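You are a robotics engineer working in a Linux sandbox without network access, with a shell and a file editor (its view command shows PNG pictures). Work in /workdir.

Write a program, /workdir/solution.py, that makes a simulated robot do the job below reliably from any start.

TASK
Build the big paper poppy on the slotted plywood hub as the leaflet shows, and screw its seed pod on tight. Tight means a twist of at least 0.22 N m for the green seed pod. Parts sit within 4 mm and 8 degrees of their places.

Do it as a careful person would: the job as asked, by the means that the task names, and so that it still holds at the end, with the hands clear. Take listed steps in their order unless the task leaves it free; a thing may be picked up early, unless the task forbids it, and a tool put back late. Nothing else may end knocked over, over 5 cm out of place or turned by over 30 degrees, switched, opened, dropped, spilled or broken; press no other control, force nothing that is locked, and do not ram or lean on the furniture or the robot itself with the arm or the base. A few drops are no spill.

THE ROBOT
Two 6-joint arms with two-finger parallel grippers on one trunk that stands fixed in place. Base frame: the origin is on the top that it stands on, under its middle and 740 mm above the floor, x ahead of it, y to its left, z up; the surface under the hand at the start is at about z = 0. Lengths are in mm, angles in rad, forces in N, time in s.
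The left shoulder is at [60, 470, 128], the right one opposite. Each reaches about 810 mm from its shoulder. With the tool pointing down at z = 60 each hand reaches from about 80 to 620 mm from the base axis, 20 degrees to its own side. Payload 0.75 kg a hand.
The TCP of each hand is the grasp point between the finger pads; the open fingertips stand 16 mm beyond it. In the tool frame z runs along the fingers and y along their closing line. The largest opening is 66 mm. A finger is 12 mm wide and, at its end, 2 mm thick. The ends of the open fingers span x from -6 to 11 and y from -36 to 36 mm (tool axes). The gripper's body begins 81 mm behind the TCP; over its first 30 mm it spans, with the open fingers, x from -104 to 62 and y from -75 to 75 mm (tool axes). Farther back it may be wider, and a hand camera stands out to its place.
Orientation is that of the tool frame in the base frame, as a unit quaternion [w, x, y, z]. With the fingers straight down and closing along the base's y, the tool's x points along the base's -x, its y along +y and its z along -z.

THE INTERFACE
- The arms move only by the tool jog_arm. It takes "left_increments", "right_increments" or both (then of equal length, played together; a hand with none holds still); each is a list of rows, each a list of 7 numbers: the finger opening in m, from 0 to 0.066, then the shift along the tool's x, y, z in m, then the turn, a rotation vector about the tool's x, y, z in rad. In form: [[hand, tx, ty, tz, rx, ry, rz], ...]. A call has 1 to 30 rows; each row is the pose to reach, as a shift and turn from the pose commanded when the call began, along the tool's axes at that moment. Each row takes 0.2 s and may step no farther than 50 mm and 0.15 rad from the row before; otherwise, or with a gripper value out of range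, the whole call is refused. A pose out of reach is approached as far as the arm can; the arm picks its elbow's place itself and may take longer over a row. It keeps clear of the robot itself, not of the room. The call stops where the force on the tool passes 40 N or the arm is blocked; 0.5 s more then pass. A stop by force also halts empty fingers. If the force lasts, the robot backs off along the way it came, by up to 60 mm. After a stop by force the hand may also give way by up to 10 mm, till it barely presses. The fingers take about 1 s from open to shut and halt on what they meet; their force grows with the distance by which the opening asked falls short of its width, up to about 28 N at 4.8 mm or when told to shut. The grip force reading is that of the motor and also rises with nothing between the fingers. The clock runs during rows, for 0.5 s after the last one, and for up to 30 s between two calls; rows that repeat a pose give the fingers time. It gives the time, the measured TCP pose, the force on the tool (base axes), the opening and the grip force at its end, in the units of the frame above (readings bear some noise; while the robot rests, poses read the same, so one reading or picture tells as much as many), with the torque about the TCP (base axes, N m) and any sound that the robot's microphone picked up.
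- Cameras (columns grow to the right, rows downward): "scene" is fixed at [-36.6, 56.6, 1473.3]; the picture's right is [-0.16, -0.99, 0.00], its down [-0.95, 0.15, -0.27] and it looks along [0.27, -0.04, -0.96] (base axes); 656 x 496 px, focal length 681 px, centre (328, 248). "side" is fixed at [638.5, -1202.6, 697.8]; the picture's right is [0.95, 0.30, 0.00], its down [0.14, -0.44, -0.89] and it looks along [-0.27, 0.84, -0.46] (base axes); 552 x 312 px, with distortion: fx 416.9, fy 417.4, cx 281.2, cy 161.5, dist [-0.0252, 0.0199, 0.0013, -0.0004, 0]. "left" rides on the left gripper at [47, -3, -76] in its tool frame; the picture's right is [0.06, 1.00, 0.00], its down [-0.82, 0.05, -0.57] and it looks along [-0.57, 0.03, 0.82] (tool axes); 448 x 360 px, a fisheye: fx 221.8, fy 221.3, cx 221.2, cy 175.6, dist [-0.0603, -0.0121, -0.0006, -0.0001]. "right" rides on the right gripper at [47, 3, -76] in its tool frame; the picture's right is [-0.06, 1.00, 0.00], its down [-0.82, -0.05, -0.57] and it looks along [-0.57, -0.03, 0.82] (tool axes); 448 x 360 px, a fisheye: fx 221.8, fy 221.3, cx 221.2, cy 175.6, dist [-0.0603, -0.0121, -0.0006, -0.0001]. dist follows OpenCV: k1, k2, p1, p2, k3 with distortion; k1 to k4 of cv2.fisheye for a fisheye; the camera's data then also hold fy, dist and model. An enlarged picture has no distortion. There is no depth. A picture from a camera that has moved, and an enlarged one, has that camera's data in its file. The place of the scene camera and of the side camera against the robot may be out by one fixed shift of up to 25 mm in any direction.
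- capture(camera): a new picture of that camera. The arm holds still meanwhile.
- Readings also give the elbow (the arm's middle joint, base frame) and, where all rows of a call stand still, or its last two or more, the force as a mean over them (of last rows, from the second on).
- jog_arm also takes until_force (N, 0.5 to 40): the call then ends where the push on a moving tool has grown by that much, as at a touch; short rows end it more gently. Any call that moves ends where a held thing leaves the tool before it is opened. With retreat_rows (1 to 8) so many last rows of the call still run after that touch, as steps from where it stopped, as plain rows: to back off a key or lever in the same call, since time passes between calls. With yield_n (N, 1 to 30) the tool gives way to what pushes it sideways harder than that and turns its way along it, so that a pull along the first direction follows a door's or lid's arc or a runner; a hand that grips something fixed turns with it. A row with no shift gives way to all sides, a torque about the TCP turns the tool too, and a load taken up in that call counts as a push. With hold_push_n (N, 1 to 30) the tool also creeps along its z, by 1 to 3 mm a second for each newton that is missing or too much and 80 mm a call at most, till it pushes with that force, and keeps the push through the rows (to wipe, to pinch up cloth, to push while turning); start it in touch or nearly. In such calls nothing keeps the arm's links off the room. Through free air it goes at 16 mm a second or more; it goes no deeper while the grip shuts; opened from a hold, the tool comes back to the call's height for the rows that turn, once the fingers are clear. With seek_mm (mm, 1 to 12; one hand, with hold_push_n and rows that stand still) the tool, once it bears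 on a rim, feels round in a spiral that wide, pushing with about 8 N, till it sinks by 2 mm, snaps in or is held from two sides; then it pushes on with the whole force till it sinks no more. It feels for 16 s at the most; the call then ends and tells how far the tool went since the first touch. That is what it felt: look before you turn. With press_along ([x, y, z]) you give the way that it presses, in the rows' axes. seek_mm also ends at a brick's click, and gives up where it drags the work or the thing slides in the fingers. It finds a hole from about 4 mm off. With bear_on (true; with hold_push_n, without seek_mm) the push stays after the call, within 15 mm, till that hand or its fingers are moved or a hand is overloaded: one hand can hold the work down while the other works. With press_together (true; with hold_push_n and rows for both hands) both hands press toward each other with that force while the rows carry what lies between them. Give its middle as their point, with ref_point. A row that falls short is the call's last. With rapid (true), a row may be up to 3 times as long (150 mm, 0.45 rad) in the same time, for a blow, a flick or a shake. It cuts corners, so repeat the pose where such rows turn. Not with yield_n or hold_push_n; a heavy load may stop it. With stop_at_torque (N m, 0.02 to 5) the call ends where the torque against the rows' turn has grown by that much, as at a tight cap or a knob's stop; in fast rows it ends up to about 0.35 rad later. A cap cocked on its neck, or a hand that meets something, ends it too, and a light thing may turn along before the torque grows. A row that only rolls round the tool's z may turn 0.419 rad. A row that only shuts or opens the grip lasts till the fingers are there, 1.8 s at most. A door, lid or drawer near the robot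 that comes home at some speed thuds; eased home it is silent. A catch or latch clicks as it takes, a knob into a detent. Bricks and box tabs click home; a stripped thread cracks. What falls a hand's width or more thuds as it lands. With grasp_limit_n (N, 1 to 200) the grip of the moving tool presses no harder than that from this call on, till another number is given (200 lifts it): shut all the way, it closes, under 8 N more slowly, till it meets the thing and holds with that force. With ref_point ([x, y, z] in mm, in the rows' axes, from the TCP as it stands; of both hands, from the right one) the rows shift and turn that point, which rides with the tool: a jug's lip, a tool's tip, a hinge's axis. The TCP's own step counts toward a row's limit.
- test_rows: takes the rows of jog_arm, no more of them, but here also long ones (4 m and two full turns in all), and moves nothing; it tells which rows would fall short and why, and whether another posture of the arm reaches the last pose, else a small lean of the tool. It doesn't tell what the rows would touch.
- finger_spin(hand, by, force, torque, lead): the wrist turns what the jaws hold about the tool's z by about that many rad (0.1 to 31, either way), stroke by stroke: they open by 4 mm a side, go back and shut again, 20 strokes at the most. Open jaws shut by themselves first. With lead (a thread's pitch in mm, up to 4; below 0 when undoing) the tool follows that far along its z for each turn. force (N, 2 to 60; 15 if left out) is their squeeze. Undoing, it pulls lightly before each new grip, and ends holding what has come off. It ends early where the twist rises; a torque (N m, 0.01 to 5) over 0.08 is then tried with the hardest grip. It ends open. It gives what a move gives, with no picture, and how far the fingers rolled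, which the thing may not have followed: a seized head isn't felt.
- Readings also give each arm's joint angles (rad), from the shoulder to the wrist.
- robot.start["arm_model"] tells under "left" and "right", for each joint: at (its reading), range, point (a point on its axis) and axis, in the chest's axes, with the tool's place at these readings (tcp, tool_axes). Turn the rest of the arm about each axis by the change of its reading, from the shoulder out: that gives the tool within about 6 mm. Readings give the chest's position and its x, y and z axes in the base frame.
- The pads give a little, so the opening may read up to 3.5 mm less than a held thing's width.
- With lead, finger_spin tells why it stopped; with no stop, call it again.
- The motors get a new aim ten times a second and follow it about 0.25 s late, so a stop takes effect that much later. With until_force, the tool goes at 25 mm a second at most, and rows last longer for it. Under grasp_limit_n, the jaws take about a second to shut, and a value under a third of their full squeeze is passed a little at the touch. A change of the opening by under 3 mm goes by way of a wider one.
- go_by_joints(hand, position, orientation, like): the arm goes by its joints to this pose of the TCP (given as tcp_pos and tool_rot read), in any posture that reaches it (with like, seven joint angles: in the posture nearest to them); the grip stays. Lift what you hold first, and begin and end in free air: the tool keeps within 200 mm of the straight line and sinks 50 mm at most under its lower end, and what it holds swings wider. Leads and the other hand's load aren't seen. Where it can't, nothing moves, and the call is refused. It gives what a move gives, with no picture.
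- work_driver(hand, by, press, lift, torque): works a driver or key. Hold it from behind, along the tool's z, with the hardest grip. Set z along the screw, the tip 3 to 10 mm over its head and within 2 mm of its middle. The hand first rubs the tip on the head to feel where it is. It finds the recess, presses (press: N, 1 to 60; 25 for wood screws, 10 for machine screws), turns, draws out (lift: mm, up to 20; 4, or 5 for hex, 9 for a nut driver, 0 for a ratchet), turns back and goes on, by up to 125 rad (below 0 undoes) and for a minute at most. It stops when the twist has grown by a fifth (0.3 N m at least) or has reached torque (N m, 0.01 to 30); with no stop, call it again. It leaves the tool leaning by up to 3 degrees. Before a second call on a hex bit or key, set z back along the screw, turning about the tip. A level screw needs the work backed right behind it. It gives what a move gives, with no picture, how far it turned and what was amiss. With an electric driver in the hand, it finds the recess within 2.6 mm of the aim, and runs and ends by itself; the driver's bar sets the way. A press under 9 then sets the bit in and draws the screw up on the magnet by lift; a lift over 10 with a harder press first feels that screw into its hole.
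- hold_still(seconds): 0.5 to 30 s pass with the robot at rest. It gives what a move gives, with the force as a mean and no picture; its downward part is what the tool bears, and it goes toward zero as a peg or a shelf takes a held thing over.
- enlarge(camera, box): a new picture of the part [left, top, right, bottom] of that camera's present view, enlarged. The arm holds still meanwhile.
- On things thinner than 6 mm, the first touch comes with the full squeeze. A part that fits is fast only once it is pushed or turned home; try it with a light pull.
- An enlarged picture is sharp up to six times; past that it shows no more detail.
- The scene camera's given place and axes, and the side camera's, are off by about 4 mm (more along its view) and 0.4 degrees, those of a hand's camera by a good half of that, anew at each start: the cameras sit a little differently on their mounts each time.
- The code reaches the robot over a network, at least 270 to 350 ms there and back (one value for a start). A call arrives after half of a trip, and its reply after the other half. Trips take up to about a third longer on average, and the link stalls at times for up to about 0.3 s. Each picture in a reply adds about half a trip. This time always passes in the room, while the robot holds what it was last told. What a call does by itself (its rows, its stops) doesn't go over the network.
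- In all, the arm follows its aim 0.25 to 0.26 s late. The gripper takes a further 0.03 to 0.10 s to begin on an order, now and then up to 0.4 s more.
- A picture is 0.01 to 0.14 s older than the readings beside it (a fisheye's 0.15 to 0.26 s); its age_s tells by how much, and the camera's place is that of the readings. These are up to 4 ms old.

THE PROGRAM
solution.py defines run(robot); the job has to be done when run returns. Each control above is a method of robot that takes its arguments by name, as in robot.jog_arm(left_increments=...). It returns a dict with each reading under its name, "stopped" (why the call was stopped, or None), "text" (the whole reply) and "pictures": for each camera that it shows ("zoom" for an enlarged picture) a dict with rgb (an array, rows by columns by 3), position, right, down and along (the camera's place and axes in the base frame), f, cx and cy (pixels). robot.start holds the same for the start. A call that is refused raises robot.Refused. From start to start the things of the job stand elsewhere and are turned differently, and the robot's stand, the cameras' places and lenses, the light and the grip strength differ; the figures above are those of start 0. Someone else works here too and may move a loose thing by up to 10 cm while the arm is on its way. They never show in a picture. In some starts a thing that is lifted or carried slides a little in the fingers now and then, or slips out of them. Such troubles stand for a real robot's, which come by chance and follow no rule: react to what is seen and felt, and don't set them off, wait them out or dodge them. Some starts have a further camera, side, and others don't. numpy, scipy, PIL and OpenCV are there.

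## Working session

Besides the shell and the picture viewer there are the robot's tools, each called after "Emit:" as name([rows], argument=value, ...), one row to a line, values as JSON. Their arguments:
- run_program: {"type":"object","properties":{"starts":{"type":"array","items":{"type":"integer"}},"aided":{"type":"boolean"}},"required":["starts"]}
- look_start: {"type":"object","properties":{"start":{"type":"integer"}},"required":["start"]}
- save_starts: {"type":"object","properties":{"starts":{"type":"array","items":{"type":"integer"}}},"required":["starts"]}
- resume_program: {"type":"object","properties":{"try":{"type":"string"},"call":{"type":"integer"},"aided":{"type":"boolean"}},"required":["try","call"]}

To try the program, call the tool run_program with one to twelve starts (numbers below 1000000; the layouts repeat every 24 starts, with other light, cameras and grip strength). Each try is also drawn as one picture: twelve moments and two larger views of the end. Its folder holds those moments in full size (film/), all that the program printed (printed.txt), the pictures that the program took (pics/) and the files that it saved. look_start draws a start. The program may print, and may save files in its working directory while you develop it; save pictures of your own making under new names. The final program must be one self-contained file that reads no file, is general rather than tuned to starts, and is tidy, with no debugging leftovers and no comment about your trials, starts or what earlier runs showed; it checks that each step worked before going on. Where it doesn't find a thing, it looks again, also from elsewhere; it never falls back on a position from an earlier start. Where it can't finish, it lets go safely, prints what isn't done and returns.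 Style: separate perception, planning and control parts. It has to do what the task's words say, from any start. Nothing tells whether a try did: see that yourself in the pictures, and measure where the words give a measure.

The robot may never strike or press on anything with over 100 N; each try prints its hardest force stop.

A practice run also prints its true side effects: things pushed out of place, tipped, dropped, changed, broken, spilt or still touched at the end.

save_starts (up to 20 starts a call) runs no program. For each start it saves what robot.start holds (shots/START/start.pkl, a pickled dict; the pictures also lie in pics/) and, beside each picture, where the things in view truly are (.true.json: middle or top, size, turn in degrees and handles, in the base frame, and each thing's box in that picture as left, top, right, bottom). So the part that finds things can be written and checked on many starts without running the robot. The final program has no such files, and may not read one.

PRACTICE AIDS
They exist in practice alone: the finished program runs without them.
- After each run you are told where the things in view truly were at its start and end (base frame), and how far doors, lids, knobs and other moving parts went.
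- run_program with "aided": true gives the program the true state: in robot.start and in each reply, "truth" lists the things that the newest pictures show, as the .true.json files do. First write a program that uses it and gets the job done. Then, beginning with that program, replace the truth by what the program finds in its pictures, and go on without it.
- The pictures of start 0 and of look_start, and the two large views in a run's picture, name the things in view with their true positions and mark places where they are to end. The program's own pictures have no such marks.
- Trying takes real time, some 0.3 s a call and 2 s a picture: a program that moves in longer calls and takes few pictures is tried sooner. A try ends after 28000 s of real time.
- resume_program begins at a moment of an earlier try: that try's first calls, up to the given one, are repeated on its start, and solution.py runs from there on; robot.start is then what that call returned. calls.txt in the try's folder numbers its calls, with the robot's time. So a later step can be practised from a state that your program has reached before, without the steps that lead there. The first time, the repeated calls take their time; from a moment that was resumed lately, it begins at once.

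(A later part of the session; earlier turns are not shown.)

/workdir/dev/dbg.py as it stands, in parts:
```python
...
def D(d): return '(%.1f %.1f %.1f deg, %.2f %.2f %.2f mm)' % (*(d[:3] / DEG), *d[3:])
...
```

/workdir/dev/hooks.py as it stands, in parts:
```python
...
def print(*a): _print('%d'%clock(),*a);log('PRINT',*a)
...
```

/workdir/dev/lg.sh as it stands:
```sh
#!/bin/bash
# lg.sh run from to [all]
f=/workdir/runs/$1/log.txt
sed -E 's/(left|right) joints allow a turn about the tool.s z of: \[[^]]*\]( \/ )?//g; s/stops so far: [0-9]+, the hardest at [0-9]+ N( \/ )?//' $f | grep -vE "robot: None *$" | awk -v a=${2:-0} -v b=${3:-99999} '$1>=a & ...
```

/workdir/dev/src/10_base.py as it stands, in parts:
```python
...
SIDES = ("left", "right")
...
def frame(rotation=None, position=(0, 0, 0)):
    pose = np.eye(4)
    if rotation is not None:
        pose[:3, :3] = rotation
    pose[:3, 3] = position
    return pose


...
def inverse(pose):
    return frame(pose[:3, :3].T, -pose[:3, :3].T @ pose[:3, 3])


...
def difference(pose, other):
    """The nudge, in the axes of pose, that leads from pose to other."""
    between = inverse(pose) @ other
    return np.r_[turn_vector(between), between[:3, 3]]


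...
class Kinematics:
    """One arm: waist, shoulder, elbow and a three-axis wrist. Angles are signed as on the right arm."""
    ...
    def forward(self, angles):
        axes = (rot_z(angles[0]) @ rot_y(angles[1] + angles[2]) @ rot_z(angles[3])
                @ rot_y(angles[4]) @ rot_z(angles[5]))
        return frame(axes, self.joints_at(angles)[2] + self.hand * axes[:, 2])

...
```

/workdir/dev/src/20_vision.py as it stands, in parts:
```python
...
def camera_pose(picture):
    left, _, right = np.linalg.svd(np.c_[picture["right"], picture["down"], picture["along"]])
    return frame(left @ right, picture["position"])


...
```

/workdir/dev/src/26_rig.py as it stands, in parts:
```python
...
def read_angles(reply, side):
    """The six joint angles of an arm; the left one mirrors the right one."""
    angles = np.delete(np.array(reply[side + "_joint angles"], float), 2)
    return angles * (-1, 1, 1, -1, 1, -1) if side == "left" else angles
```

```bash
cd /workdir; dev/lg.sh 021_start7 325 352 all; dev/lg.sh 021_start7 725 735 all; dev/lg.sh 021_start7 776 1200 all | grep -vE "STEP|SURVEY" | head -70
```

```text
 325   close_in [1.7, -0.7, 1.3] [0.5, -0.4, 1.1]
 327   sink [255.8 489.1 36.6 | yaw 167.7 tilt 169.4] [ 0.1 -1.2  0.6]
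 329   gap 14.70 29.90
 330     f038_sight_held sh1.00/35 [239.2 493.8 43.4 | yaw -12.7 tilt 21.9] d (-0.1 1.3 0.2 deg, -2.07 -0.11 3.11 mm)
 330   onward (4, array([200.,  23.])) grip (0.2 -0.6 -0.6 deg, 1.36 0.14 -0.76 mm)
 337     f039_sight_held sh0.72/41 [196.9 21.6 11.1 | yaw -173.4 tilt 7.5] d (0.4 -1.6 0.8 deg, -0.32 0.33 0.54 mm)
 337     f040_sight_held sh0.62/31 [196.8 22.1 10.8 | yaw -173.4 tilt 7.3] d (-0.6 0.1 0.0 deg, 0.03 -0.45 -0.19 mm)
 337     f041_sight_flower sh1.00/222 [252.9 28.0 0.2 | yaw 6.2 tilt 0.5] d (-0.2 -0.5 0.0 deg, 0.71 -0.34 0.01 mm)
 337   offset [ 4.4 -0.3  6.5] kin [ 3.2 -0.3  6. ]
 350   close_in [3.5, 0.7, 0.3] [-1.5, -1.5, 0.6] [-0.4, 1.0, -0.7] [-0.1, -1.3, -0.5] [-0.3, 0.8, -0.5]
 350     f042_sight_flower sh0.98/235 [252.7 27.9 0.1 | yaw 6.3 tilt 0.5] d (-0.3 -0.4 0.0 deg, -0.20 -0.16 -0.11 mm)
 350   offset [ 1.  -0.8 20.5] kin [ 0.  -1.  19.6]
 725   sink [112.4 -125.1 30.1 | yaw 0.7 tilt 150.7] [-0.7  0.3  1.8]
 726   gap 15.00 30.40
 728     f094_sight_held sh0.70/42 [138.2 -123.3 41.6 | yaw -179.1 tilt 39.3] d (0.6 1.9 0.3 deg, -2.19 0.19 3.54 mm)
 728   onward (5, array([234.,  14.])) grip (-1.1 -1.9 -0.1 deg, 1.08 -0.07 -1.29 mm)
 733     f095_sight_held sh0.70/48 [234.1 15.1 27.3 | yaw -128.0 tilt 2.3] d (1.3 2.5 -0.7 deg, -2.91 0.35 4.16 mm)
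 733     f096_sight_held sh0.89/39 [234.3 15.6 27.0 | yaw -128.0 tilt 1.4] d (-0.3 0.9 0.0 deg, -0.65 -0.11 -0.16 mm)
 733     f097_sight_flower sh0.86/183 [251.3 35.2 -0.8 | yaw 5.8 tilt 0.2] d (-0.1 0.2 0.2 deg, -0.11 -0.21 -0.64 mm)
 733   offset [-2.  -0.7 23.6] kin [-1.3  0.  24.9]
 776     f101_sight_flower sh0.87/231 [250.5 34.1 -0.1 | yaw 5.5 tilt 0.3] d (-0.1 0.3 -0.3 deg, -0.54 -1.00 0.32 mm)
 776     f102_confirm sh0.96/47 [232.5 12.3 4.4 | yaw -129.6 tilt 3.7] d (-0.6 3.6 -0.1 deg, 0.38 -0.04 0.45 mm)
 776 confirm 5 (-0.6 3.6 -0.1 deg, 0.38 -0.04 0.45 mm) sh0.96/47
 788 PLAN right ring [173.8 -285.5 0.0 | yaw 0.0 tilt 0.0]->ring [250.5 34.1 37.9 | yaw -174.5 tilt 0.0] cost 0.0 lean 0
 793     f103_sight_loose sh0.93/89 [174.8 -284.6 1.7 | yaw -0.0 tilt 0.0] d (-0.0 0.0 0.0 deg, -1.04 -1.11 1.68 mm)
 793   inspected [174.8 -284.6 1.7 | yaw -0.0 tilt 0.0] T[174.0 -287.0 0.0 | yaw -5.0 tilt 0.0]
 793 PLAN right ring [174.8 -284.6 1.7 | yaw -0.0 tilt 0.0]->ring [250.5 34.1 37.9 | yaw -174.5 tilt 0.0] cost 0.0 lean 0
 795     f104_pick_up sh0.07/8 [176.6 -284.6 2.2 | yaw -0.0 tilt 0.0] d (0.0 0.0 -0.0 deg, 1.84 0.07 0.53 mm)
 795 PRINT Setback: the stamen ring has moved
 805 PLAN right ring [219.8 -242.4 0.0 | yaw 0.0 tilt 0.0]->ring [250.5 34.1 37.9 | yaw -174.5 tilt 0.0] cost 0.3 lean 0
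 811     f105_sight_loose sh0.95/91 [220.6 -236.5 2.0 | yaw -0.0 tilt 0.0] d (-0.0 0.0 -0.0 deg, -1.21 -0.09 1.97 mm)
 811   inspected [220.6 -236.5 2.0 | yaw -0.0 tilt 0.0] T[220.0 -239.0 0.0 | yaw -7.0 tilt 0.0]
 811 PLAN right ring [220.6 -236.5 2.0 | yaw -0.0 tilt 0.0]->ring [250.5 34.1 37.9 | yaw -174.5 tilt 0.0] cost 0.3 lean 0
 813     f106_pick_up sh0.73/79 [220.6 -236.8 -0.1 | yaw 0.0 tilt 0.0] d (0.0 -0.0 -0.0 deg, 0.03 -0.38 -2.10 mm)
 821   close_in [0.2, 0.2, -1.5] [0.1, 1.6, -0.3] [0.0, -1.0, -0.3]
 822   sink [223.7 -237.2 19.7 | yaw 180.0 tilt 179.7] [0.4 0.3 1.2]
 824   gap 56.50 30.00
 826     f107_sight_held sh0.77/85 [219.2 -236.0 42.7 | yaw 0.1 tilt 0.9] d (-0.2 -1.2 0.0 deg, -0.66 0.37 0.19 mm)
 826   onward ('ring', array([251.,  34.])) grip (0.2 -1.6 -0.0 deg, 0.69 0.42 -0.13 mm)
 834     f108_sight_held sh0.78/85 [253.8 35.5 75.0 | yaw -174.7 tilt 1.4] d (-0.3 -1.1 -0.0 deg, 0.03 -0.10 0.21 mm)
 834     f109_sight_held sh0.77/83 [253.7 35.4 74.8 | yaw -174.7 tilt 1.5] d (-0.1 -0.1 -0.0 deg, 0.02 0.00 -0.04 mm)
 834     f110_sight_flower sh0.80/75 [250.5 34.2 -0.2 | yaw 5.5 tilt 0.1] d (-0.0 -0.0 -0.0 deg, -0.01 0.10 -0.16 mm)
 834   offset [-3.3 -0.8 36.9] kin [-3.4  0.5 38.2]
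 847   close_in [-0.3, -0.8, -1.9] [0.4, 1.0, 0.5] [-0.8, -1.2, 0.6] [1.3, 0.1, 0.0] [-0.1, -0.4, -0.0]
 847     f111_sight_flower sh0.87/85 [250.4 34.2 -0.2 | yaw 5.5 tilt 0.1] d (-0.1 0.1 -0.0 deg, -0.09 -0.08 0.01 mm)
 847   offset [ 0.2 -1.2 25.2] kin [ 0.1  0.3 26. ]
 858   close_in [-0.1, 0.8, 0.5] [-0.2, -0.7, -0.0] [0.1, 1.2, -1.1] [0.8, -1.5, 0.2] [-0.6, 0.6, 1.0]
 858     f112_sight_flower sh0.84/85 [250.3 34.1 -0.6 | yaw 5.5 tilt 0.1] d (-0.0 0.1 -0.0 deg, -0.13 0.01 -0.35 mm)
 858   offset [ 0.2 -1.7 26.2] kin [ 0.5 -0.6 27.4]
 869   close_in [-1.0, -0.1, -1.8] [0.4, 0.5, 2.1] [-0.1, -1.5, -3.8] [0.4, 0.5, 2.1] [1.5, 0.1, -0.6]
 869     f113_sight_flower sh0.88/83 [250.3 34.3 -0.6 | yaw 5.5 tilt 0.1] d (0.0 0.1 -0.0 deg, 0.01 0.20 0.02 mm)
 869   offset [-1.  -1.  24.3] kin [-1.5  0.3 25.4]
 872   sink [ 0.9  0.4 15.9] [-0.6  0.6  1.7]
 875   bear_down [0.8 1.  0.8] [0.7 0.1 5.6]
 877   bear_down [0.9 1.3 0.2] [1.5 1.7 6.3]
 878   bear_down [1.2 1.1 0.2] [1.1 2.3 8.8]
 878   let go [1.2 1.1 0.2] [1.1 2.3 8.8]
 882     f114_sight_flower sh0.88/141 [250.5 34.0 0.2 | yaw 5.6 tilt 0.0] d (-0.0 -0.0 0.1 deg, 0.12 -0.37 0.73 mm)
 882     f115_confirm sh0.62/64 [250.2 33.9 40.0 | yaw 5.6 tilt 0.1] d (0.0 -0.0 -0.0 deg, -0.27 -0.04 1.80 mm)
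 882 confirm ring (0.0 -0.0 -0.0 deg, -0.27 -0.04 1.80 mm) sh0.62/64
 893 PLAN right pod [518.3 -30.1 0.0 | yaw 0.0 tilt 0.0]->pod [250.5 34.0 50.2 | yaw -54.4 tilt 0.0] cost 0.9 lean 20
 903     f116_sight_loose sh0.91/71 [517.3 -31.2 3.9 | yaw -0.0 tilt 0.0] d (0.0 -0.0 -0.0 deg, -1.02 -1.16 3.91 mm)
 903   inspected [517.3 -31.2 3.9 | yaw -0.0 tilt 0.0] T[516.0 -32.0 0.0 | yaw -140.0 tilt 0.0]
 903 PLAN right pod [517.3 -31.2 3.9 | yaw -0.0 tilt 0.0]->pod [250.5 34.0 50.2 | yaw -54.4 tilt 0.0] cost 0.8 lean 20
 905     f117_pick_up sh0.90/72 [517.6 -30.6 1.7 | yaw -0.0 tilt 0.1] d (0.0 -0.0 0.0 deg, 0.32 0.62 -2.21 mm)
 909   close_in [-0.1, 0.4, 1.2]
 911   sink [516.0 -30.5 28.2 | yaw -140.2 tilt 159.8] [1.  0.  2.1]
 912   gap 32.40 30.50
 914     f118_sight_held sh0.83/48 [516.3 -29.5 36.4 | yaw -0.1 tilt 0.8] d (-0.6 0.3 -0.0 deg, -1.12 -0.35 -1.26 mm)
 914   onward ('pod', array([250.,  34.])) grip (-0.6 0.2 0.3 deg, -0.83 -0.13 -0.08 mm)
 918     f119_sight_held sh0.66/39 [248.8 37.1 85.1 | yaw -53.9 tilt 0.6] d (-0.5 0.1 0.0 deg, 0.65 0.41 -0.60 mm)
 918     f120_sight_held sh0.64/38 [248.7 37.1 85.1 | yaw -53.9 tilt 0.9] d (-0.3 0.1 -0.0 deg, -0.11 -0.09 0.06 mm)
 918     f121_sight_flower sh0.83/111 [250.4 34.2 -0.4 | yaw 5.6 tilt 0.2] d (-0.1 0.2 -0.0 deg, -0.08 0.22 -0.53 mm)
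 918   offset [-3.3  0.3 35.6] kin [-4.1 -0.6 36.6]
 931   close_in [-0.1, -1.4, -2.1] [-1.8, 0.3, -1.8] [1.0, 0.2, 1.1] [-0.7, -1.0, -0.9] [-0.2, -0.0, 0.9]
 931     f122_sight_flower sh0.85/110 [250.4 34.0 -0.5 | yaw 5.6 tilt 0.2] d (-0.1 0.1 -0.0 deg, -0.03 -0.24 -0.13 mm)
 931   offset [ 0.3  0.7 15.1] kin [-0.3  0.  15. ]
 933   sink [-1.2  1.   7.1] [-1.  -2.9  6.6]
 933   let go [-1.2  1.   7.1] [-1.  -2.9  6.6]
 937     f123_sight_flower sh0.86/119 [250.7 35.5 -0.1 | yaw 6.0 tilt 0.2] d (-0.2 0.1 0.4 deg, 0.48 1.55 0.41 mm)
 937     f124_confirm sh0.38/30 [250.5 35.3 58.3 | yaw 6.0 tilt 0.1] d (-0.0 -0.1 0.0 deg, -0.21 -0.26 0.40 mm)
 937 confirm pod (-0.0 -0.1 0.0 deg, -0.21 -0.26 8.40 mm) sh0.38/30
 957     f125_sight_flower sh0.90/138 [252.1 34.2 -0.5 | yaw 5.9 tilt 0.3] d (-0.3 -0.0 -0.0 deg, -0.85 -1.26 -0.40 mm)
 963     f126_pod_height sh0.41/32 [252.0 34.4 58.3 | yaw 5.9 tilt 0.0] d (-0.0 -0.0 0.0 deg, 0.01 0.24 0.82 mm)
 963 PRINT Setback: the seed pod isn't on the stud
 982     f127_sight_flower sh0.90/138 [252.1 34.0 -0.5 | yaw 5.9 tilt 0.3] d (-0.3 -0.0 0.0 deg, 0.02 -0.22 -0.06 mm)
 988     f128_pod_height sh0.41/32 [251.6 34.3 58.3 | yaw 5.9 tilt 0.0] d (-0.0 -0.0 0.0 deg, -0.47 0.36 0.81 mm)
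 988 PRINT Setback: the seed pod isn't on the stud
1007     f129_sight_flower sh0.90/139 [252.1 34.2 -0.3 | yaw 6.0 tilt 0.3] d (-0.3 -0.2 0.1 deg, 0.01 0.25 0.19 mm)
1014     f130_pod_height sh0.45/35 [252.0 34.3 58.4 | yaw 6.0 tilt 0.0] d (-0.0 -0.0 0.0 deg, -0.05 0.10 0.72 mm)
```

```bash
cd /workdir; R=runs/021_start7; python3 dev/m.py a 3 0.6 $R/f038* $R/f039* $R/f040* $R/f095* $R/f096* $R/f126*; ls $R/pics | wc -l; ls $R/pics | tail -3; cat dev/m.py
```

```text
304
587_zoom.png
589_zoom.json
589_zoom.png
#!/usr/bin/env python3
"""montage: m.py out cols scale files..."""
import sys
from PIL import Image, ImageDraw
out,cols,sc=sys.argv[1],int(sys.argv[2]),float(sys.argv[3])
ims=[Image.open(n).convert('RGB') for n in sys.argv[4:]]
ims=[i.resize((int(i.size[0]*sc),int(i.size[1]*sc)),Image.LANCZOS) for i in ims]
w=max(i.size[0] for i in ims);h=max(i.size[1] for i in ims)
W=Image.new('RGB',(w*cols,h*((len(ims)+cols-1)//cols)))
for j,i in enumerate(ims):
    ImageDraw.Draw(i).text((3,3),sys.argv[4+j].split('/')[-1][:-4],fill=(255,255,0))
    W.paste(i,((j%cols)*w,(j//cols)*h))
W.save('/workdir/v/'+out+'.png')
```

View /workdir/v/a.png

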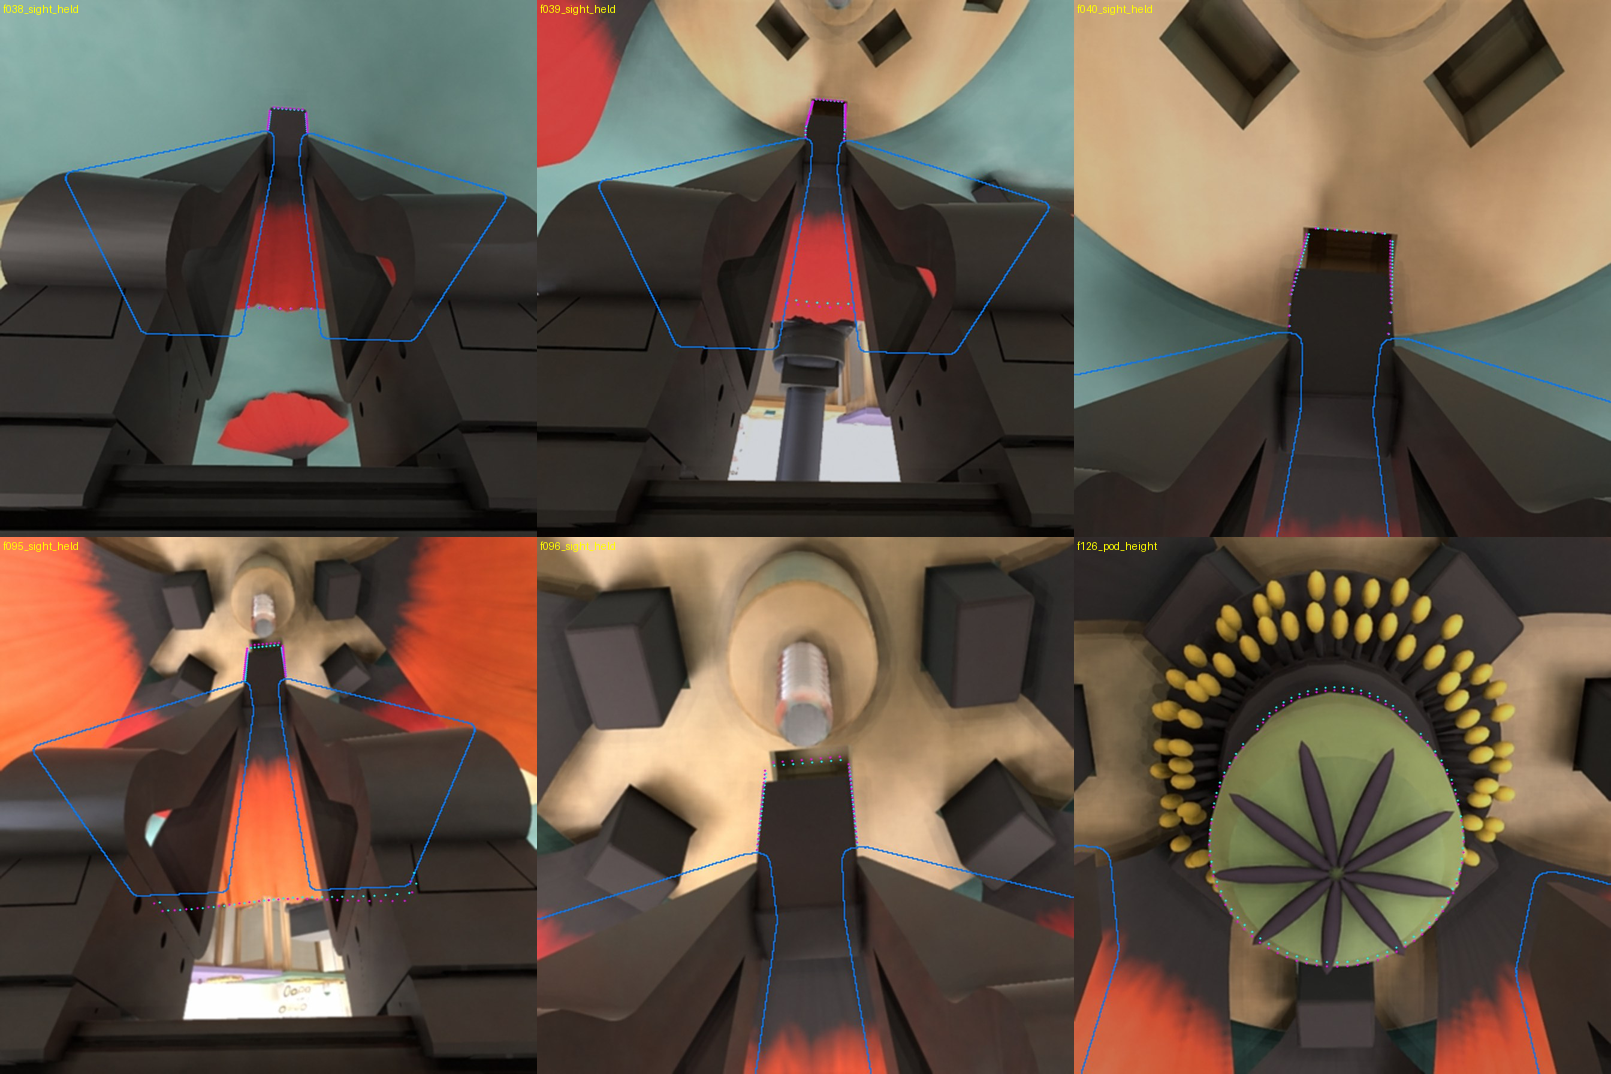

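```bash
cd /workdir; dev/lg.sh 021_start10 90 445 all | grep -vE "STEP|SURVEY|sight_flower|close_in" | cut -c1-150 | tail -62
```

```text
 271   inspected [505.0 310.6 3.8 | yaw -143.4 tilt 20.4] T[498.8 321.7 8.2 | yaw -144.0 tilt 20.0]
 271 PLAN left large [505.0 310.6 3.8 | yaw -143.4 tilt 20.4]->6 [257.0 -24.8 3.0 | yaw -86.9 tilt 0.0] cost 0.4 lean 12
 274     f028_pick_up sh0.78/82 [504.4 310.7 3.1 | yaw -143.6 tilt 19.4] d (-0.2 -1.3 0.1 deg, 0.61 -0.53 -0.51 mm)
 284   sink [491.9 314.1 39.0 | yaw 33.7 tilt 165.6] [ 0.5 -0.9  1.3]
 285   gap 14.80 26.80
 287     f029_sight_held sh1.00/37 [505.7 313.5 40.1 | yaw -140.8 tilt 27.2] d (-0.8 8.8 0.0 deg, 1.45 0.18 -3.22 mm)
 287   onward (4, array([202.,  24.])) grip (-0.2 11.0 -0.1 deg, -3.07 0.19 -2.71 mm)
 292     f030_sight_held sh1.00/39 [203.4 24.3 37.8 | yaw -177.1 tilt 3.2] d (-0.2 1.0 0.1 deg, -1.97 -0.13 1.80 mm)
 292     f031_sight_held sh1.00/32 [203.9 24.4 38.1 | yaw -177.0 tilt 3.2] d (-0.1 0.0 0.1 deg, -0.60 -0.07 0.52 mm)
 292   offset [-1.5  2.  35. ] kin [-0.7  2.1 36.9]
 297   offset [-0.1  0.5 18.7] kin [ 0.5  0.5 18.9]
 299   sink [ 1.8  1.  10.4] [-1.1 -1.3  1.6]
 302   bear_down [ 2.4  1.  -0.1] [ 0.5  0.3 10.8]
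 302   let go [ 2.4  1.  -0.1] [ 0.5  0.3 10.8]
 305     f035_confirm sh0.76/37 [201.3 25.3 2.4 | yaw -176.5 tilt 3.8] d (-0.6 3.7 -0.1 deg, 1.24 -0.10 -0.72 mm)
 305 confirm 4 (-0.6 3.7 -0.1 deg, 1.24 -0.10 -0.72 mm) sh0.76/37
 316 PLAN left large [216.8 459.7 2.2 | yaw -9.0 tilt 22.0]->6 [257.7 -23.3 3.2 | yaw -86.3 tilt 0.0] cost 0.4 lean 12
 321     f036_sight_loose sh0.94/110 [219.6 452.2 2.3 | yaw -15.0 tilt 23.0] d (-0.9 0.7 -0.1 deg, -0.98 -0.57 1.94 mm)
 321   inspected [219.6 452.2 2.3 | yaw -15.0 tilt 23.0] T[216.8 460.4 5.3 | yaw -16.0 tilt 24.0]
 321 PLAN left large [219.6 452.2 2.3 | yaw -15.0 tilt 23.0]->6 [257.7 -23.3 3.2 | yaw -86.3 tilt 0.0] cost 0.4 lean 12
 324     f037_pick_up sh0.80/82 [219.5 453.0 1.6 | yaw -15.6 tilt 23.4] d (-0.8 0.0 -0.5 deg, -0.04 0.86 -0.53 mm)
 330   sink [233.7 456.1 37.1 | yaw 166.8 tilt 165.9] [ 0.9 -0.8  2.3]
 331   gap 15.00 26.80
 333     f038_sight_held sh1.00/36 [214.6 452.7 45.8 | yaw -18.1 tilt 36.8] d (-0.8 1.4 -0.1 deg, -3.71 -0.22 3.71 mm)
 333   onward (2, array([251.,  80.])) grip (-0.3 15.1 0.8 deg, -4.57 0.22 -1.43 mm)
 338     f039_sight_held sh1.00/35 [249.8 81.0 31.0 | yaw 93.6 tilt 0.6] d (1.0 0.2 0.2 deg, -1.26 0.19 0.89 mm)
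 338     f040_sight_held sh1.00/28 [249.9 80.3 31.4 | yaw 93.7 tilt 0.7] d (0.2 -0.1 0.1 deg, -0.51 0.02 0.29 mm)
 338   offset [ 0.9  1.8 28.8] kin [ 2.5  2.7 29.5]
 351   offset [-0.4 -0.7 17.2] kin [ 1.3 -0.  17.9]
 358   offset [-1.3 -0.4 20.4] kin [-0.2 -0.1 21.3]
 365   offset [-1.1 -0.  18.9] kin [-0.3 -0.1 19.8]
 367   sink [ 0.8 -1.2 12.8] [-1.  -1.7  9.9]
 367    robot: stopped in row 3 (left hand): it sank and bears again, or is held from two sides the left tool went since the first touch: [-0.2, -0.3,
 372   seek [ 0.4 -0.1  0.3] [-1.1  2.7 -1.5]
 374   bear_down [ 0.5 -0.4 -0. ] [ 0.  -0.4 11.5]
 376   bear_down [ 0.7 -0.8  0. ] [-0.6 -1.1 11.7]
 376   let go [ 0.7 -0.8  0. ] [-0.6 -1.1 11.7]
 379     f046_confirm sh0.88/43 [253.5 77.4 2.5 | yaw 93.5 tilt 3.7] d (0.4 3.7 0.4 deg, 0.65 0.05 -0.65 mm)
 379 confirm 2 (0.4 3.7 0.4 deg, 0.65 0.05 -0.65 mm) sh0.88/43
 388 PLAN left large [500.4 509.5 2.2 | yaw 36.0 tilt 22.0]->6 [259.2 -27.1 3.2 | yaw -86.9 tilt 0.0] cost 0.4 lean 12
 393     f047_sight_loose sh0.98/120 [500.6 500.6 2.7 | yaw 36.8 tilt 21.3] d (-0.6 0.2 -0.2 deg, -0.72 -0.29 1.40 mm)
 393   inspected [500.6 500.6 2.7 | yaw 36.8 tilt 21.3] T[496.0 504.1 1.2 | yaw 36.0 tilt 22.0]
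 393 PLAN left large [500.6 500.6 2.7 | yaw 36.8 tilt 21.3]->6 [259.2 -27.1 3.2 | yaw -86.9 tilt 0.0] cost 0.4 lean 12
 396     f048_pick_up sh0.99/103 [500.1 501.3 3.3 | yaw 36.9 tilt 21.6] d (-0.0 0.4 0.1 deg, -0.24 0.80 0.47 mm)
 401   sink [510.9 509.9 38.3 | yaw -143.0 tilt 170.3] [ 1.5 -0.4  1.1]
 402   gap 15.00 26.50
 404     f049_sight_held sh1.00/30 [498.0 501.4 40.7 | yaw 37.1 tilt 21.5] d (0.3 1.4 0.5 deg, -1.87 0.00 2.91 mm)
 404   onward (6, array([259., -27.])) grip (0.3 -1.0 0.1 deg, 3.42 0.42 0.91 mm)
 410     f050_sight_held sh0.79/30 [255.5 -31.6 32.5 | yaw -86.5 tilt 11.8] d (-1.3 3.9 -0.4 deg, -1.96 -0.52 8.32 mm)
 410     f051_sight_held sh0.74/25 [255.1 -31.1 33.3 | yaw -86.7 tilt 12.0] d (-0.7 -0.2 -0.2 deg, -0.39 -0.34 0.95 mm)
 410   offset [ 4.3 -2.1 30.2] kin [ 4.6 -1.5 31.4]
 419   offset [-0.6 -0.9 20.4] kin [-0.2 -0.5 21.1]
 424   offset [-0.4 -0.1 19.2] kin [-0.1  0.1 19.2]
 426   sink [-0.1  1.2  8.5] [ 0.  -1.2  1.4]
 429   bear_down [1.4 0.7 5. ] [ 0.5 -4.3 10.8]
 430   bear_down [-0.5  0.1  0.7] [ 0.6 -1.5  9.8]
 432   bear_down [-1.2 -0.1 -0.3] [-1.   1.4 12. ]
 433   bear_down [-1.4 -0.2 -0.3] [-0.3  0.4 11.7]
 433   let go [-1.4 -0.2 -0.3] [-0.3  0.4 11.7]
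 436     f056_confirm sh0.87/40 [256.6 -23.3 7.4 | yaw -87.0 tilt 7.7] d (0.5 7.7 -0.1 deg, 0.28 0.07 4.98 mm)
 436 confirm 6 (0.5 7.7 -0.1 deg, 0.28 0.07 4.98 mm) sh0.87/40
 436 PRINT Setback: the large petal doesn't sit right
```

```bash
cd /workdir; cat dev/lib.py; grep -ciE "sound|click|crack|thud" runs/021_start*/log.txt; ls runs/021_start7/state* | tail -9; ls runs/021_start7/pics | tail -40 | tr '\n' ' '; cat runs/021_start7/pics/589_zoom.json; sed -n 495,515p runs/021_start7/calls.txt | tr '\n' ';'
```

```text
import glob
for _f in sorted(glob.glob('/workdir/dev/src/*.py'))+['/workdir/dev/dbg.py']:
    exec(compile(open(_f).read(),_f,'exec'))
runs/021_start10/log.txt:0
runs/021_start7/log.txt:0
runs/021_start7/state0402.pkl
runs/021_start7/state0412.pkl
runs/021_start7/state0459.pkl
runs/021_start7/state0489.pkl
runs/021_start7/state0498.pkl
runs/021_start7/state0507.pkl
runs/021_start7/state0516.pkl
runs/021_start7/state0525.pkl
runs/021_start7/state0534.pkl
530_zoom.json 530_zoom.png 534_zoom.json 534_zoom.png 539_scene.json 539_scene.png 542_zoom.json 542_zoom.png 544_zoom.json 544_zoom.png 548_scene.json 548_scene.png 551_zoom.json 551_zoom.png 553_zoom.json 553_zoom.png 557_scene.json 557_scene.png 560_zoom.json 560_zoom.png 562_zoom.json 562_zoom.png 566_scene.json 566_scene.png 569_zoom.json 569_zoom.png 571_zoom.json 571_zoom.png 575_scene.json 575_scene.png 578_zoom.json 578_zoom.png 580_zoom.json 580_zoom.png 584_scene.json 584_scene.png 587_zoom.json 587_zoom.png 589_zoom.json 589_zoom.png {"position": [256.1, -8.9, 198.4], "right": [-0.9964, -0.0651, 0.0548], "down": [-0.0233, 0.8278, 0.5606], "along": [-0.0819, 0.5573, -0.8262], "f": 775.8, "cx": 232.1, "cy": 447.8, "age_s": 0.228}495 957.6 s jog_arm;496 958.0 s enlarge;497 963.9 s jog_arm;498 964.3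 s enlarge;499 971.3 s jog_arm;500 972.8 s jog_arm;501 973.8 s go_by_joints;502 974.1 s capture;503 981.3 s jog_arm;504 982.7 s jog_arm;505 983.1 s enlarge;506 988.9 s jog_arm;507 989.2 s enlarge;508 996.3 s jog_arm;509 997.8 s jog_arm;510 998.8 s go_by_joints;511 999.2 s capture;512 1006.4 s jog_arm;513 1007.9 s jog_arm;514 1008.3 s enlarge;515 1014.1 s jog_arm;
```

```bash
cd /workdir; cat > dev/t2.py <<'E'
exec(open('/workdir/dev/lib.py').read())
def restore(path):
    class Up(pickle.Unpickler):
        def persistent_load(s,n): return globals()[n]
    return Up(open(path,'rb')).load()
import glob
for f in sorted(glob.glob('/workdir/runs/021_start7/state*'))[:14]:
    b,start=restore(f)
    for s in SIDES:
        a=b.arms[s];r=a.reply
        q=r[s+'_tool_rot'];T=frame(Rotation.from_quat([*q[1:],q[0]]).as_matrix(),r[s+'_tcp_pos'])
        print(s,a.angles.round(3),D(difference(a.kin.forward(a.angles),T)))
for s in SIDES:
    k=b.rig.arms[s];print(k.shoulder,k.upper,k.fore,k.hand,k.crank,start['arm_model'][s]['at'],start['arm_model'][s]['point'],start['arm_model'][s]['tcp'])
    q=start[s+'_tool_rot'];T=frame(Rotation.from_quat([*q[1:],q[0]]).as_matrix(),start[s+'_tcp_pos']);print(D(difference(k.forward(read_angles(start,s)),T)),start[s+'_joint angles'])
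print(start['chest position'],start['chest axes'])
E
python3 dev/t2.py
```

```text
left [-0.88  0.15  1.35 -0.    1.68 -0.87] (-0.0 -0.1 0.1 deg, 0.06 -0.19 0.07 mm)
right [0.92 0.36 1.14 0.   1.67 0.91] (-0.2 -0.1 0.1 deg, 0.23 0.21 -0.51 mm)
left [ 1.8  -0.32  2.   -0.    1.44  0.01] (-0.0 0.0 -0.0 deg, 0.34 0.06 0.19 mm)
right [-1.8  -0.32  1.99 -0.    1.44  0.  ] (0.0 -0.0 0.1 deg, -0.22 -0.29 0.12 mm)
left [ 1.8  -0.32  2.   -0.    1.44  0.01] (-0.0 0.0 -0.0 deg, 0.34 0.06 0.19 mm)
right [ 0.99 -0.3   2.45 -0.01  1.    0.92] (0.0 0.1 0.1 deg, 0.36 -0.27 0.05 mm)
left [-1.13  0.5   1.34 -0.06  1.31 -1.21] (0.1 -0.1 -0.0 deg, -0.55 0.19 -0.37 mm)
right [-1.8  -0.28  2.    0.    1.44  0.  ] (-0.1 -0.1 0.1 deg, -0.24 -0.34 -0.32 mm)
left [-1.12  0.5   1.34  0.15  1.26 -1.25] (-0.1 -0.0 0.0 deg, 0.07 0.20 -0.25 mm)
right [-1.8  -0.28  2.    0.    1.44  0.  ] (-0.1 -0.1 0.1 deg, -0.24 -0.34 -0.32 mm)
left [-1.1   0.32  1.6  -0.06  1.25 -2.75] (0.0 -0.1 -0.1 deg, -0.38 0.25 -0.02 mm)
right [-1.8  -0.28  2.    0.    1.44  0.  ] (-0.1 -0.1 0.1 deg, -0.24 -0.34 -0.32 mm)
left [-1.22  0.49  1.35 -0.14  1.41  1.85] (-0.1 -0.1 -0.1 deg, -0.06 0.29 -0.52 mm)
right [-1.8  -0.28  2.    0.    1.44  0.  ] (-0.1 -0.1 0.1 deg, -0.24 -0.34 -0.32 mm)
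left [-1.16  0.64  1.09 -0.09  1.38  0.36] (0.1 0.0 -0.2 deg, 0.39 -0.18 0.15 mm)
right [-1.8  -0.28  2.    0.    1.44  0.  ] (-0.1 -0.1 0.1 deg, -0.24 -0.34 -0.32 mm)
left [ 1.8  -0.33  2.   -0.    1.44 -0.  ] (0.1 0.1 -0.0 deg, 0.43 -0.02 -0.20 mm)
right [ 1.24  0.57  1.27 -0.15  1.    0.3 ] (-0.1 -0.0 0.0 deg, -0.05 0.58 0.09 mm)
left [ 1.8  -0.33  2.   -0.    1.44 -0.  ] (0.1 0.1 -0.0 deg, 0.43 -0.02 -0.20 mm)
right [ 1.24  0.73  0.97 -0.21  1.55  1.87] (-0.1 0.0 0.0 deg, 0.31 0.02 -0.44 mm)
left [ 1.8  -0.33  2.   -0.    1.44 -0.  ] (0.1 0.1 -0.0 deg, 0.43 -0.02 -0.20 mm)
right [ 1.14  0.68  1.09  0.33  1.34 -1.45] (0.0 -0.0 -0.0 deg, -0.86 0.08 -0.08 mm)
left [ 1.8  -0.33  2.   -0.    1.44 -0.  ] (0.1 0.1 -0.0 deg, 0.43 -0.02 -0.20 mm)
right [ 1.51  0.06  2.01 -0.24  1.07 -1.58] (0.0 -0.1 -0.1 deg, -0.57 -0.13 -0.40 mm)
left [ 1.8  -0.33  2.   -0.    1.44 -0.  ] (0.1 0.1 -0.0 deg, 0.43 -0.02 -0.20 mm)
right [ 1.22  0.76  0.89  0.01  1.7  -2.85] (0.0 -0.1 0.1 deg, 0.04 0.62 0.10 mm)
left [ 1.8  -0.33  2.   -0.    1.44 -0.  ] (0.1 0.1 -0.0 deg, 0.43 -0.02 -0.20 mm)
right [ 1.02 -0.36  2.39 -0.04  1.13  0.95] (0.1 0.1 0.1 deg, -0.07 0.24 -0.36 mm)
[ 60.1 470.  127.9] 305.9013893397675 300.0422303609943 199.75172089371344 0.19603506125776585 [0.8786, 0.1419, 0.0, 1.34774, 0.00035, 1.67447, 0.87197] [[60.0, 470.0, -48.0], [60.0, 470.0, 0.0], [60.0, 470.0, 0.0], [124.7, 391.9, 288.6], [251.9, 238.5, 304.8], [315.6, 161.7, 312.9], [314.0, 163.5, 208.2]] [312.7, 165.2, 113.2]
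(-0.1 0.1 0.1 deg, 0.38 -0.12 0.30 mm) [0.878, 0.141, 0.0, 1.347, 0.0, 1.674, 0.873]
[  60.1 -470.   127.9] 305.8812351223919 299.9494790793943 199.74891739381218 0.19599426612436566 [0.92241, 0.3557, 0.0, 1.13586, 0.00035, 1.67255, 0.91368] [[60.0, -470.0, -48.0], [60.0, -470.0, 0.0], [60.0, -470.0, 0.0], [156.8, -342.2, 260.5], [277.2, -183.3, 276.3], [337.4, -103.9, 284.3], [336.0, -105.7, 179.5]] [334.7, -107.4, 84.6]
(0.0 0.0 0.2 deg, 0.29 -0.01 -0.33 mm) [0.922, 0.356, 0.0, 1.136, 0.0, 1.672, 0.913]
[0.1, 0.0, 127.9] [[1.0, -0.0002, 0.0], [0.0002, 1.0, 0.0], [0.0, 0.0, 1.0]]
```

```bash
cd /workdir; cat > dev/t2.py <<'E'
exec(open('/workdir/dev/lib.py').read())
for n in range(0,24,3):
    start=pickle.load(open(f'/workdir/shots/{n}/start.pkl','rb'))
    for s in SIDES:
        k=Kinematics(start['arm_model'][s],np.array(start['chest position']))
        at=read_angles({s+'_joint angles':start['arm_model'][s]['at']},s)
        q=start[s+'_tool_rot'];T=frame(Rotation.from_quat([*q[1:],q[0]]).as_matrix(),start[s+'_tcp_pos'])
        c=camera_pose(start['pictures'][s])
        print(n,s[0],'at',D(difference(k.forward(at),T)),'J',difference(k.forward(read_angles(start,s)),T)[3:],'cam',(inverse(k.forward(at))@c)[:3,3],(inverse(T)@c)[:3,3])
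E
python3 dev/t2.py
```

```text
0 l at (-0.1 -0.1 -0.1 deg, 0.04 -0.06 -0.04 mm) J [-0.02  0.12 -0.16] cam [ 46.76  -3.5  -74.4 ] [ 46.62  -3.28 -74.43]
0 r at (-0.0 -0.1 0.2 deg, 0.14 0.02 -0.19 mm) J [-0.01 -0.13 -0.46] cam [ 47.76   2.01 -75.58] [ 47.5    1.93 -75.47]
3 l at (-0.1 -0.1 -0.0 deg, -0.22 -0.13 0.06 mm) J [-0.05 -0.34 -0.25] cam [ 46.6   -2.73 -74.19] [ 46.72  -2.48 -74.31]
3 r at (-0.0 0.0 -0.1 deg, -0.05 -0.10 -0.05 mm) J [-0.24 -0.   -0.12] cam [ 46.16   2.06 -75.69] [ 46.26   2.21 -75.6 ]
6 l at (-0.0 -0.0 0.0 deg, -0.33 -0.29 -0.13 mm) J [-0.2  -0.48  0.15] cam [ 46.92  -3.23 -74.62] [ 47.23  -2.93 -74.51]
6 r at (0.0 -0.0 -0.0 deg, -0.15 -0.09 -0.04 mm) J [-0.69 -0.1   0.04] cam [ 47.76   2.3  -75.58] [ 47.85   2.37 -75.58]
9 l at (-0.0 -0.0 0.0 deg, -0.34 -0.13 -0.12 mm) J [-0.2  -0.42  0.  ] cam [ 46.59  -3.15 -74.43] [ 46.92  -2.99 -74.32]
9 r at (-0.0 -0.1 0.1 deg, -0.01 -0.18 -0.18 mm) J [-0.16 -0.25 -0.41] cam [ 47.46   2.16 -75.88] [ 47.36   2.28 -75.78]
12 l at (0.0 -0.1 -0.1 deg, -0.29 -0.07 0.11 mm) J [-0.06 -0.24  0.37] cam [ 46.73  -3.2  -74.64] [ 46.95  -3.14 -74.8 ]
12 r at (0.1 -0.1 0.1 deg, -0.20 -0.19 0.02 mm) J [ 0.05 -0.08 -0.35] cam [ 47.45   2.18 -75.23] [ 47.58   2.22 -75.3 ]
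15 l at (0.0 -0.1 -0.0 deg, -0.20 -0.12 0.09 mm) J [ 0.08 -0.06 -0.02] cam [ 47.11  -2.72 -74.31] [ 47.18  -2.63 -74.48]
15 r at (0.1 -0.0 0.1 deg, -0.24 0.06 -0.06 mm) J [-0.42 -0.03 -0.07] cam [ 46.54   3.51 -75.77] [ 46.78   3.25 -75.72]
18 l at (-0.1 -0.1 -0.1 deg, 0.08 -0.26 0.17 mm) J [0.04 0.02 0.07] cam [ 46.71  -2.72 -74.88] [ 46.53  -2.26 -75.11]
18 r at (-0.1 -0.0 0.0 deg, -0.14 -0.26 0.06 mm) J [-0.15 -0.35  0.28] cam [ 46.44   2.11 -75.4 ] [ 46.56   2.43 -75.48]
21 l at (-0.0 -0.1 0.0 deg, -0.11 -0.05 0.27 mm) J [-0.13  0.16  0.11] cam [ 47.3   -2.91 -74.48] [ 47.33  -2.83 -74.81]
21 r at (0.0 0.0 0.1 deg, -0.12 -0.11 0.11 mm) J [-0.26 -0.06  0.37] cam [ 47.54   3.91 -75.73] [ 47.69   3.91 -75.83]
```

```bash
cd /workdir; cp solution.py /tmp/sol_keep.py; cat > solution.py <<'E'
def run(robot):
    s=robot.start
    print({k:s[k] for k in s if k.startswith('left_')})
    robot.capture(camera='left')
    try: r=robot.capture(camera='side')
    except Exception as e: print(e)
    r=robot.capture(camera='scene')
    t=r['truth'];t=t['things'] if isinstance(t,dict) else t
    print([x for x in t if 'hub' in x['name']])
E
```

```text
(no output)
```

Emit:
resume_program(try="021_start7", call=69, aided=true)

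```text
start 7: the program ran to its end; ended at 168 s after 3 calls; force stops 0; side effects: pp hub is still touched; picture: runs/022_start7/film.png
truly, at the start (base frame, mm): slotted plywood hub middle [385.0, 59.0, 30.0], turned -174.0 degrees; large red petal middle [297.0, 477.0, 8.0], turned -12.0 degrees; large red petal middle [588.0, 440.0, 8.0], turned -174.0 degrees; large red petal middle [95.0, 219.0, 8.0], turned 167.0 degrees; large red petal middle [466.0, 252.0, 36.0], turned 92.0 degrees; small orange petal middle [123.0, -144.0, 9.0], turned -124.0 degrees; small orange petal middle [472.0, -165.0, 22.0], turned 136.0 degrees; small orange petal middle [270.0, -391.0, 9.0], turned -15.0 degrees; small orange petal middle [432.0, -416.0, 9.0], turned 130.0 degrees; black stamen ring middle [176.0, 12.0, 6.0], turned -5.0 degrees; green seed pod middle [516.0, -32.0, 15.0], turned -140.0 degrees; small petal board middle [354.0, -204.0, 14.0], turned -90.0 degrees; large petal board middle [379.0, 269.0, 14.0], turned -88.0 degrees; leaflet middle [686.0, 7.0, 133.0], turned -83.0 degrees
truly, at the end (base frame, mm): slotted plywood hub middle [249.0, 27.0, 42.0], turned -174.0 degrees; large red petal middle [297.0, 477.0, 8.0], turned -12.0 degrees; large red petal middle [588.0, 440.0, 8.0], turned -174.0 degrees; large red petal middle [95.0, 219.0, 8.0], turned 167.0 degrees; large red petal middle [466.0, 252.0, 36.0], turned 92.0 degrees; small orange petal middle [123.0, -144.0, 9.0], turned -124.0 degrees; small orange petal middle [472.0, -165.0, 22.0], turned 136.0 degrees; small orange petal middle [270.0, -391.0, 9.0], turned -15.0 degrees; small orange petal middle [432.0, -416.0, 9.0], turned 130.0 degrees; black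 stamen ring middle [174.0, -287.0, 6.0], turned -5.0 degrees; green seed pod middle [516.0, -32.0, 15.0], turned -140.0 degrees; small petal board middle [354.0, -204.0, 14.0], turned -90.0 degrees; large petal board middle [379.0, 269.0, 14.0], turned -88.0 degrees; leaflet middle [686.0, 7.0, 133.0], turned -83.0 degrees
{'left_tcp_pos': [253.1, 30.2, 84.8], 'left_tool_rot': [-0.023, -0.04, 0.999, -0.007], 'left_ft_force': [2.0, -6.0, -2.2], 'left_moment': [0.03, 0.01, -0.09], 'left_opening': 6.8, 'left_gripper_force': 29.8, 'left_joint angles': [1.136, 0.485, 0.0, 1.361, 0.051, 1.3, 1.203], 'left_elbow': [141.6, 297.0, 367.6]}
[{'name': 'slotted plywood hub', 'centre': [249.0, 27.0, 42.0], 'size': [136.0, 136.0, 60.0], 'yaw': -174.0, 'tilt': 1, 'foot_top_z': [11.0, 74.0]}]
```

Emit:
resume_program(try="021_start7", call=68, aided=true)

```text
start 7: the program ran to its end; ended at 166 s after 3 calls; force stops 0; side effects: pp hub is still touched; picture: runs/023_start7/film.png
truly, at the start (base frame, mm): slotted plywood hub middle [385.0, 59.0, 30.0], turned -174.0 degrees; large red petal middle [297.0, 477.0, 8.0], turned -12.0 degrees; large red petal middle [588.0, 440.0, 8.0], turned -174.0 degrees; large red petal middle [95.0, 219.0, 8.0], turned 167.0 degrees; large red petal middle [466.0, 252.0, 36.0], turned 92.0 degrees; small orange petal middle [123.0, -144.0, 9.0], turned -124.0 degrees; small orange petal middle [472.0, -165.0, 22.0], turned 136.0 degrees; small orange petal middle [270.0, -391.0, 9.0], turned -15.0 degrees; small orange petal middle [432.0, -416.0, 9.0], turned 130.0 degrees; black stamen ring middle [176.0, 12.0, 6.0], turned -5.0 degrees; green seed pod middle [516.0, -32.0, 15.0], turned -140.0 degrees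; small petal board middle [354.0, -204.0, 14.0], turned -90.0 degrees; large petal board middle [379.0, 269.0, 14.0], turned -88.0 degrees; leaflet middle [686.0, 7.0, 133.0], turned -83.0 degrees
truly, at the end (base frame, mm): slotted plywood hub middle [383.0, 62.0, 35.0], turned -174.0 degrees; large red petal middle [297.0, 477.0, 8.0], turned -12.0 degrees; large red petal middle [588.0, 440.0, 8.0], turned -174.0 degrees; large red petal middle [95.0, 219.0, 8.0], turned 167.0 degrees; large red petal middle [466.0, 252.0, 36.0], turned 92.0 degrees; small orange petal middle [123.0, -144.0, 9.0], turned -124.0 degrees; small orange petal middle [472.0, -165.0, 22.0], turned 136.0 degrees; small orange petal middle [270.0, -391.0, 9.0], turned -15.0 degrees; small orange petal middle [432.0, -416.0, 9.0], turned 130.0 degrees; black stamen ring middle [174.0, -287.0, 6.0], turned -5.0 degrees; green seed pod middle [516.0, -32.0, 15.0], turned -140.0 degrees; large petal board middle [379.0, 269.0, 14.0], turned -88.0 degrees; small petal board middle [354.0, -204.0, 14.0], turned -90.0 degrees; leaflet middle [686.0, 7.0, 133.0], turned -83.0 degrees
{'left_tcp_pos': [387.2, 64.5, 76.7], 'left_tool_rot': [-0.029, -0.04, 0.999, -0.004], 'left_ft_force': [-0.8, -0.8, -4.3], 'left_moment': [0.0, -0.05, -0.01], 'left_opening': 6.8, 'left_gripper_force': 29.8, 'left_joint angles': [0.873, 0.661, 0.0, 1.086, 0.052, 1.424, 0.944], 'left_elbow': [209.6, 295.0, 329.6]}
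[{'name': 'slotted plywood hub', 'centre': [383.0, 62.0, 35.0], 'size': [136.0, 136.0, 60.0], 'yaw': -174.0, 'tilt': 0, 'foot_top_z': [5.0, 65.0]}]
```

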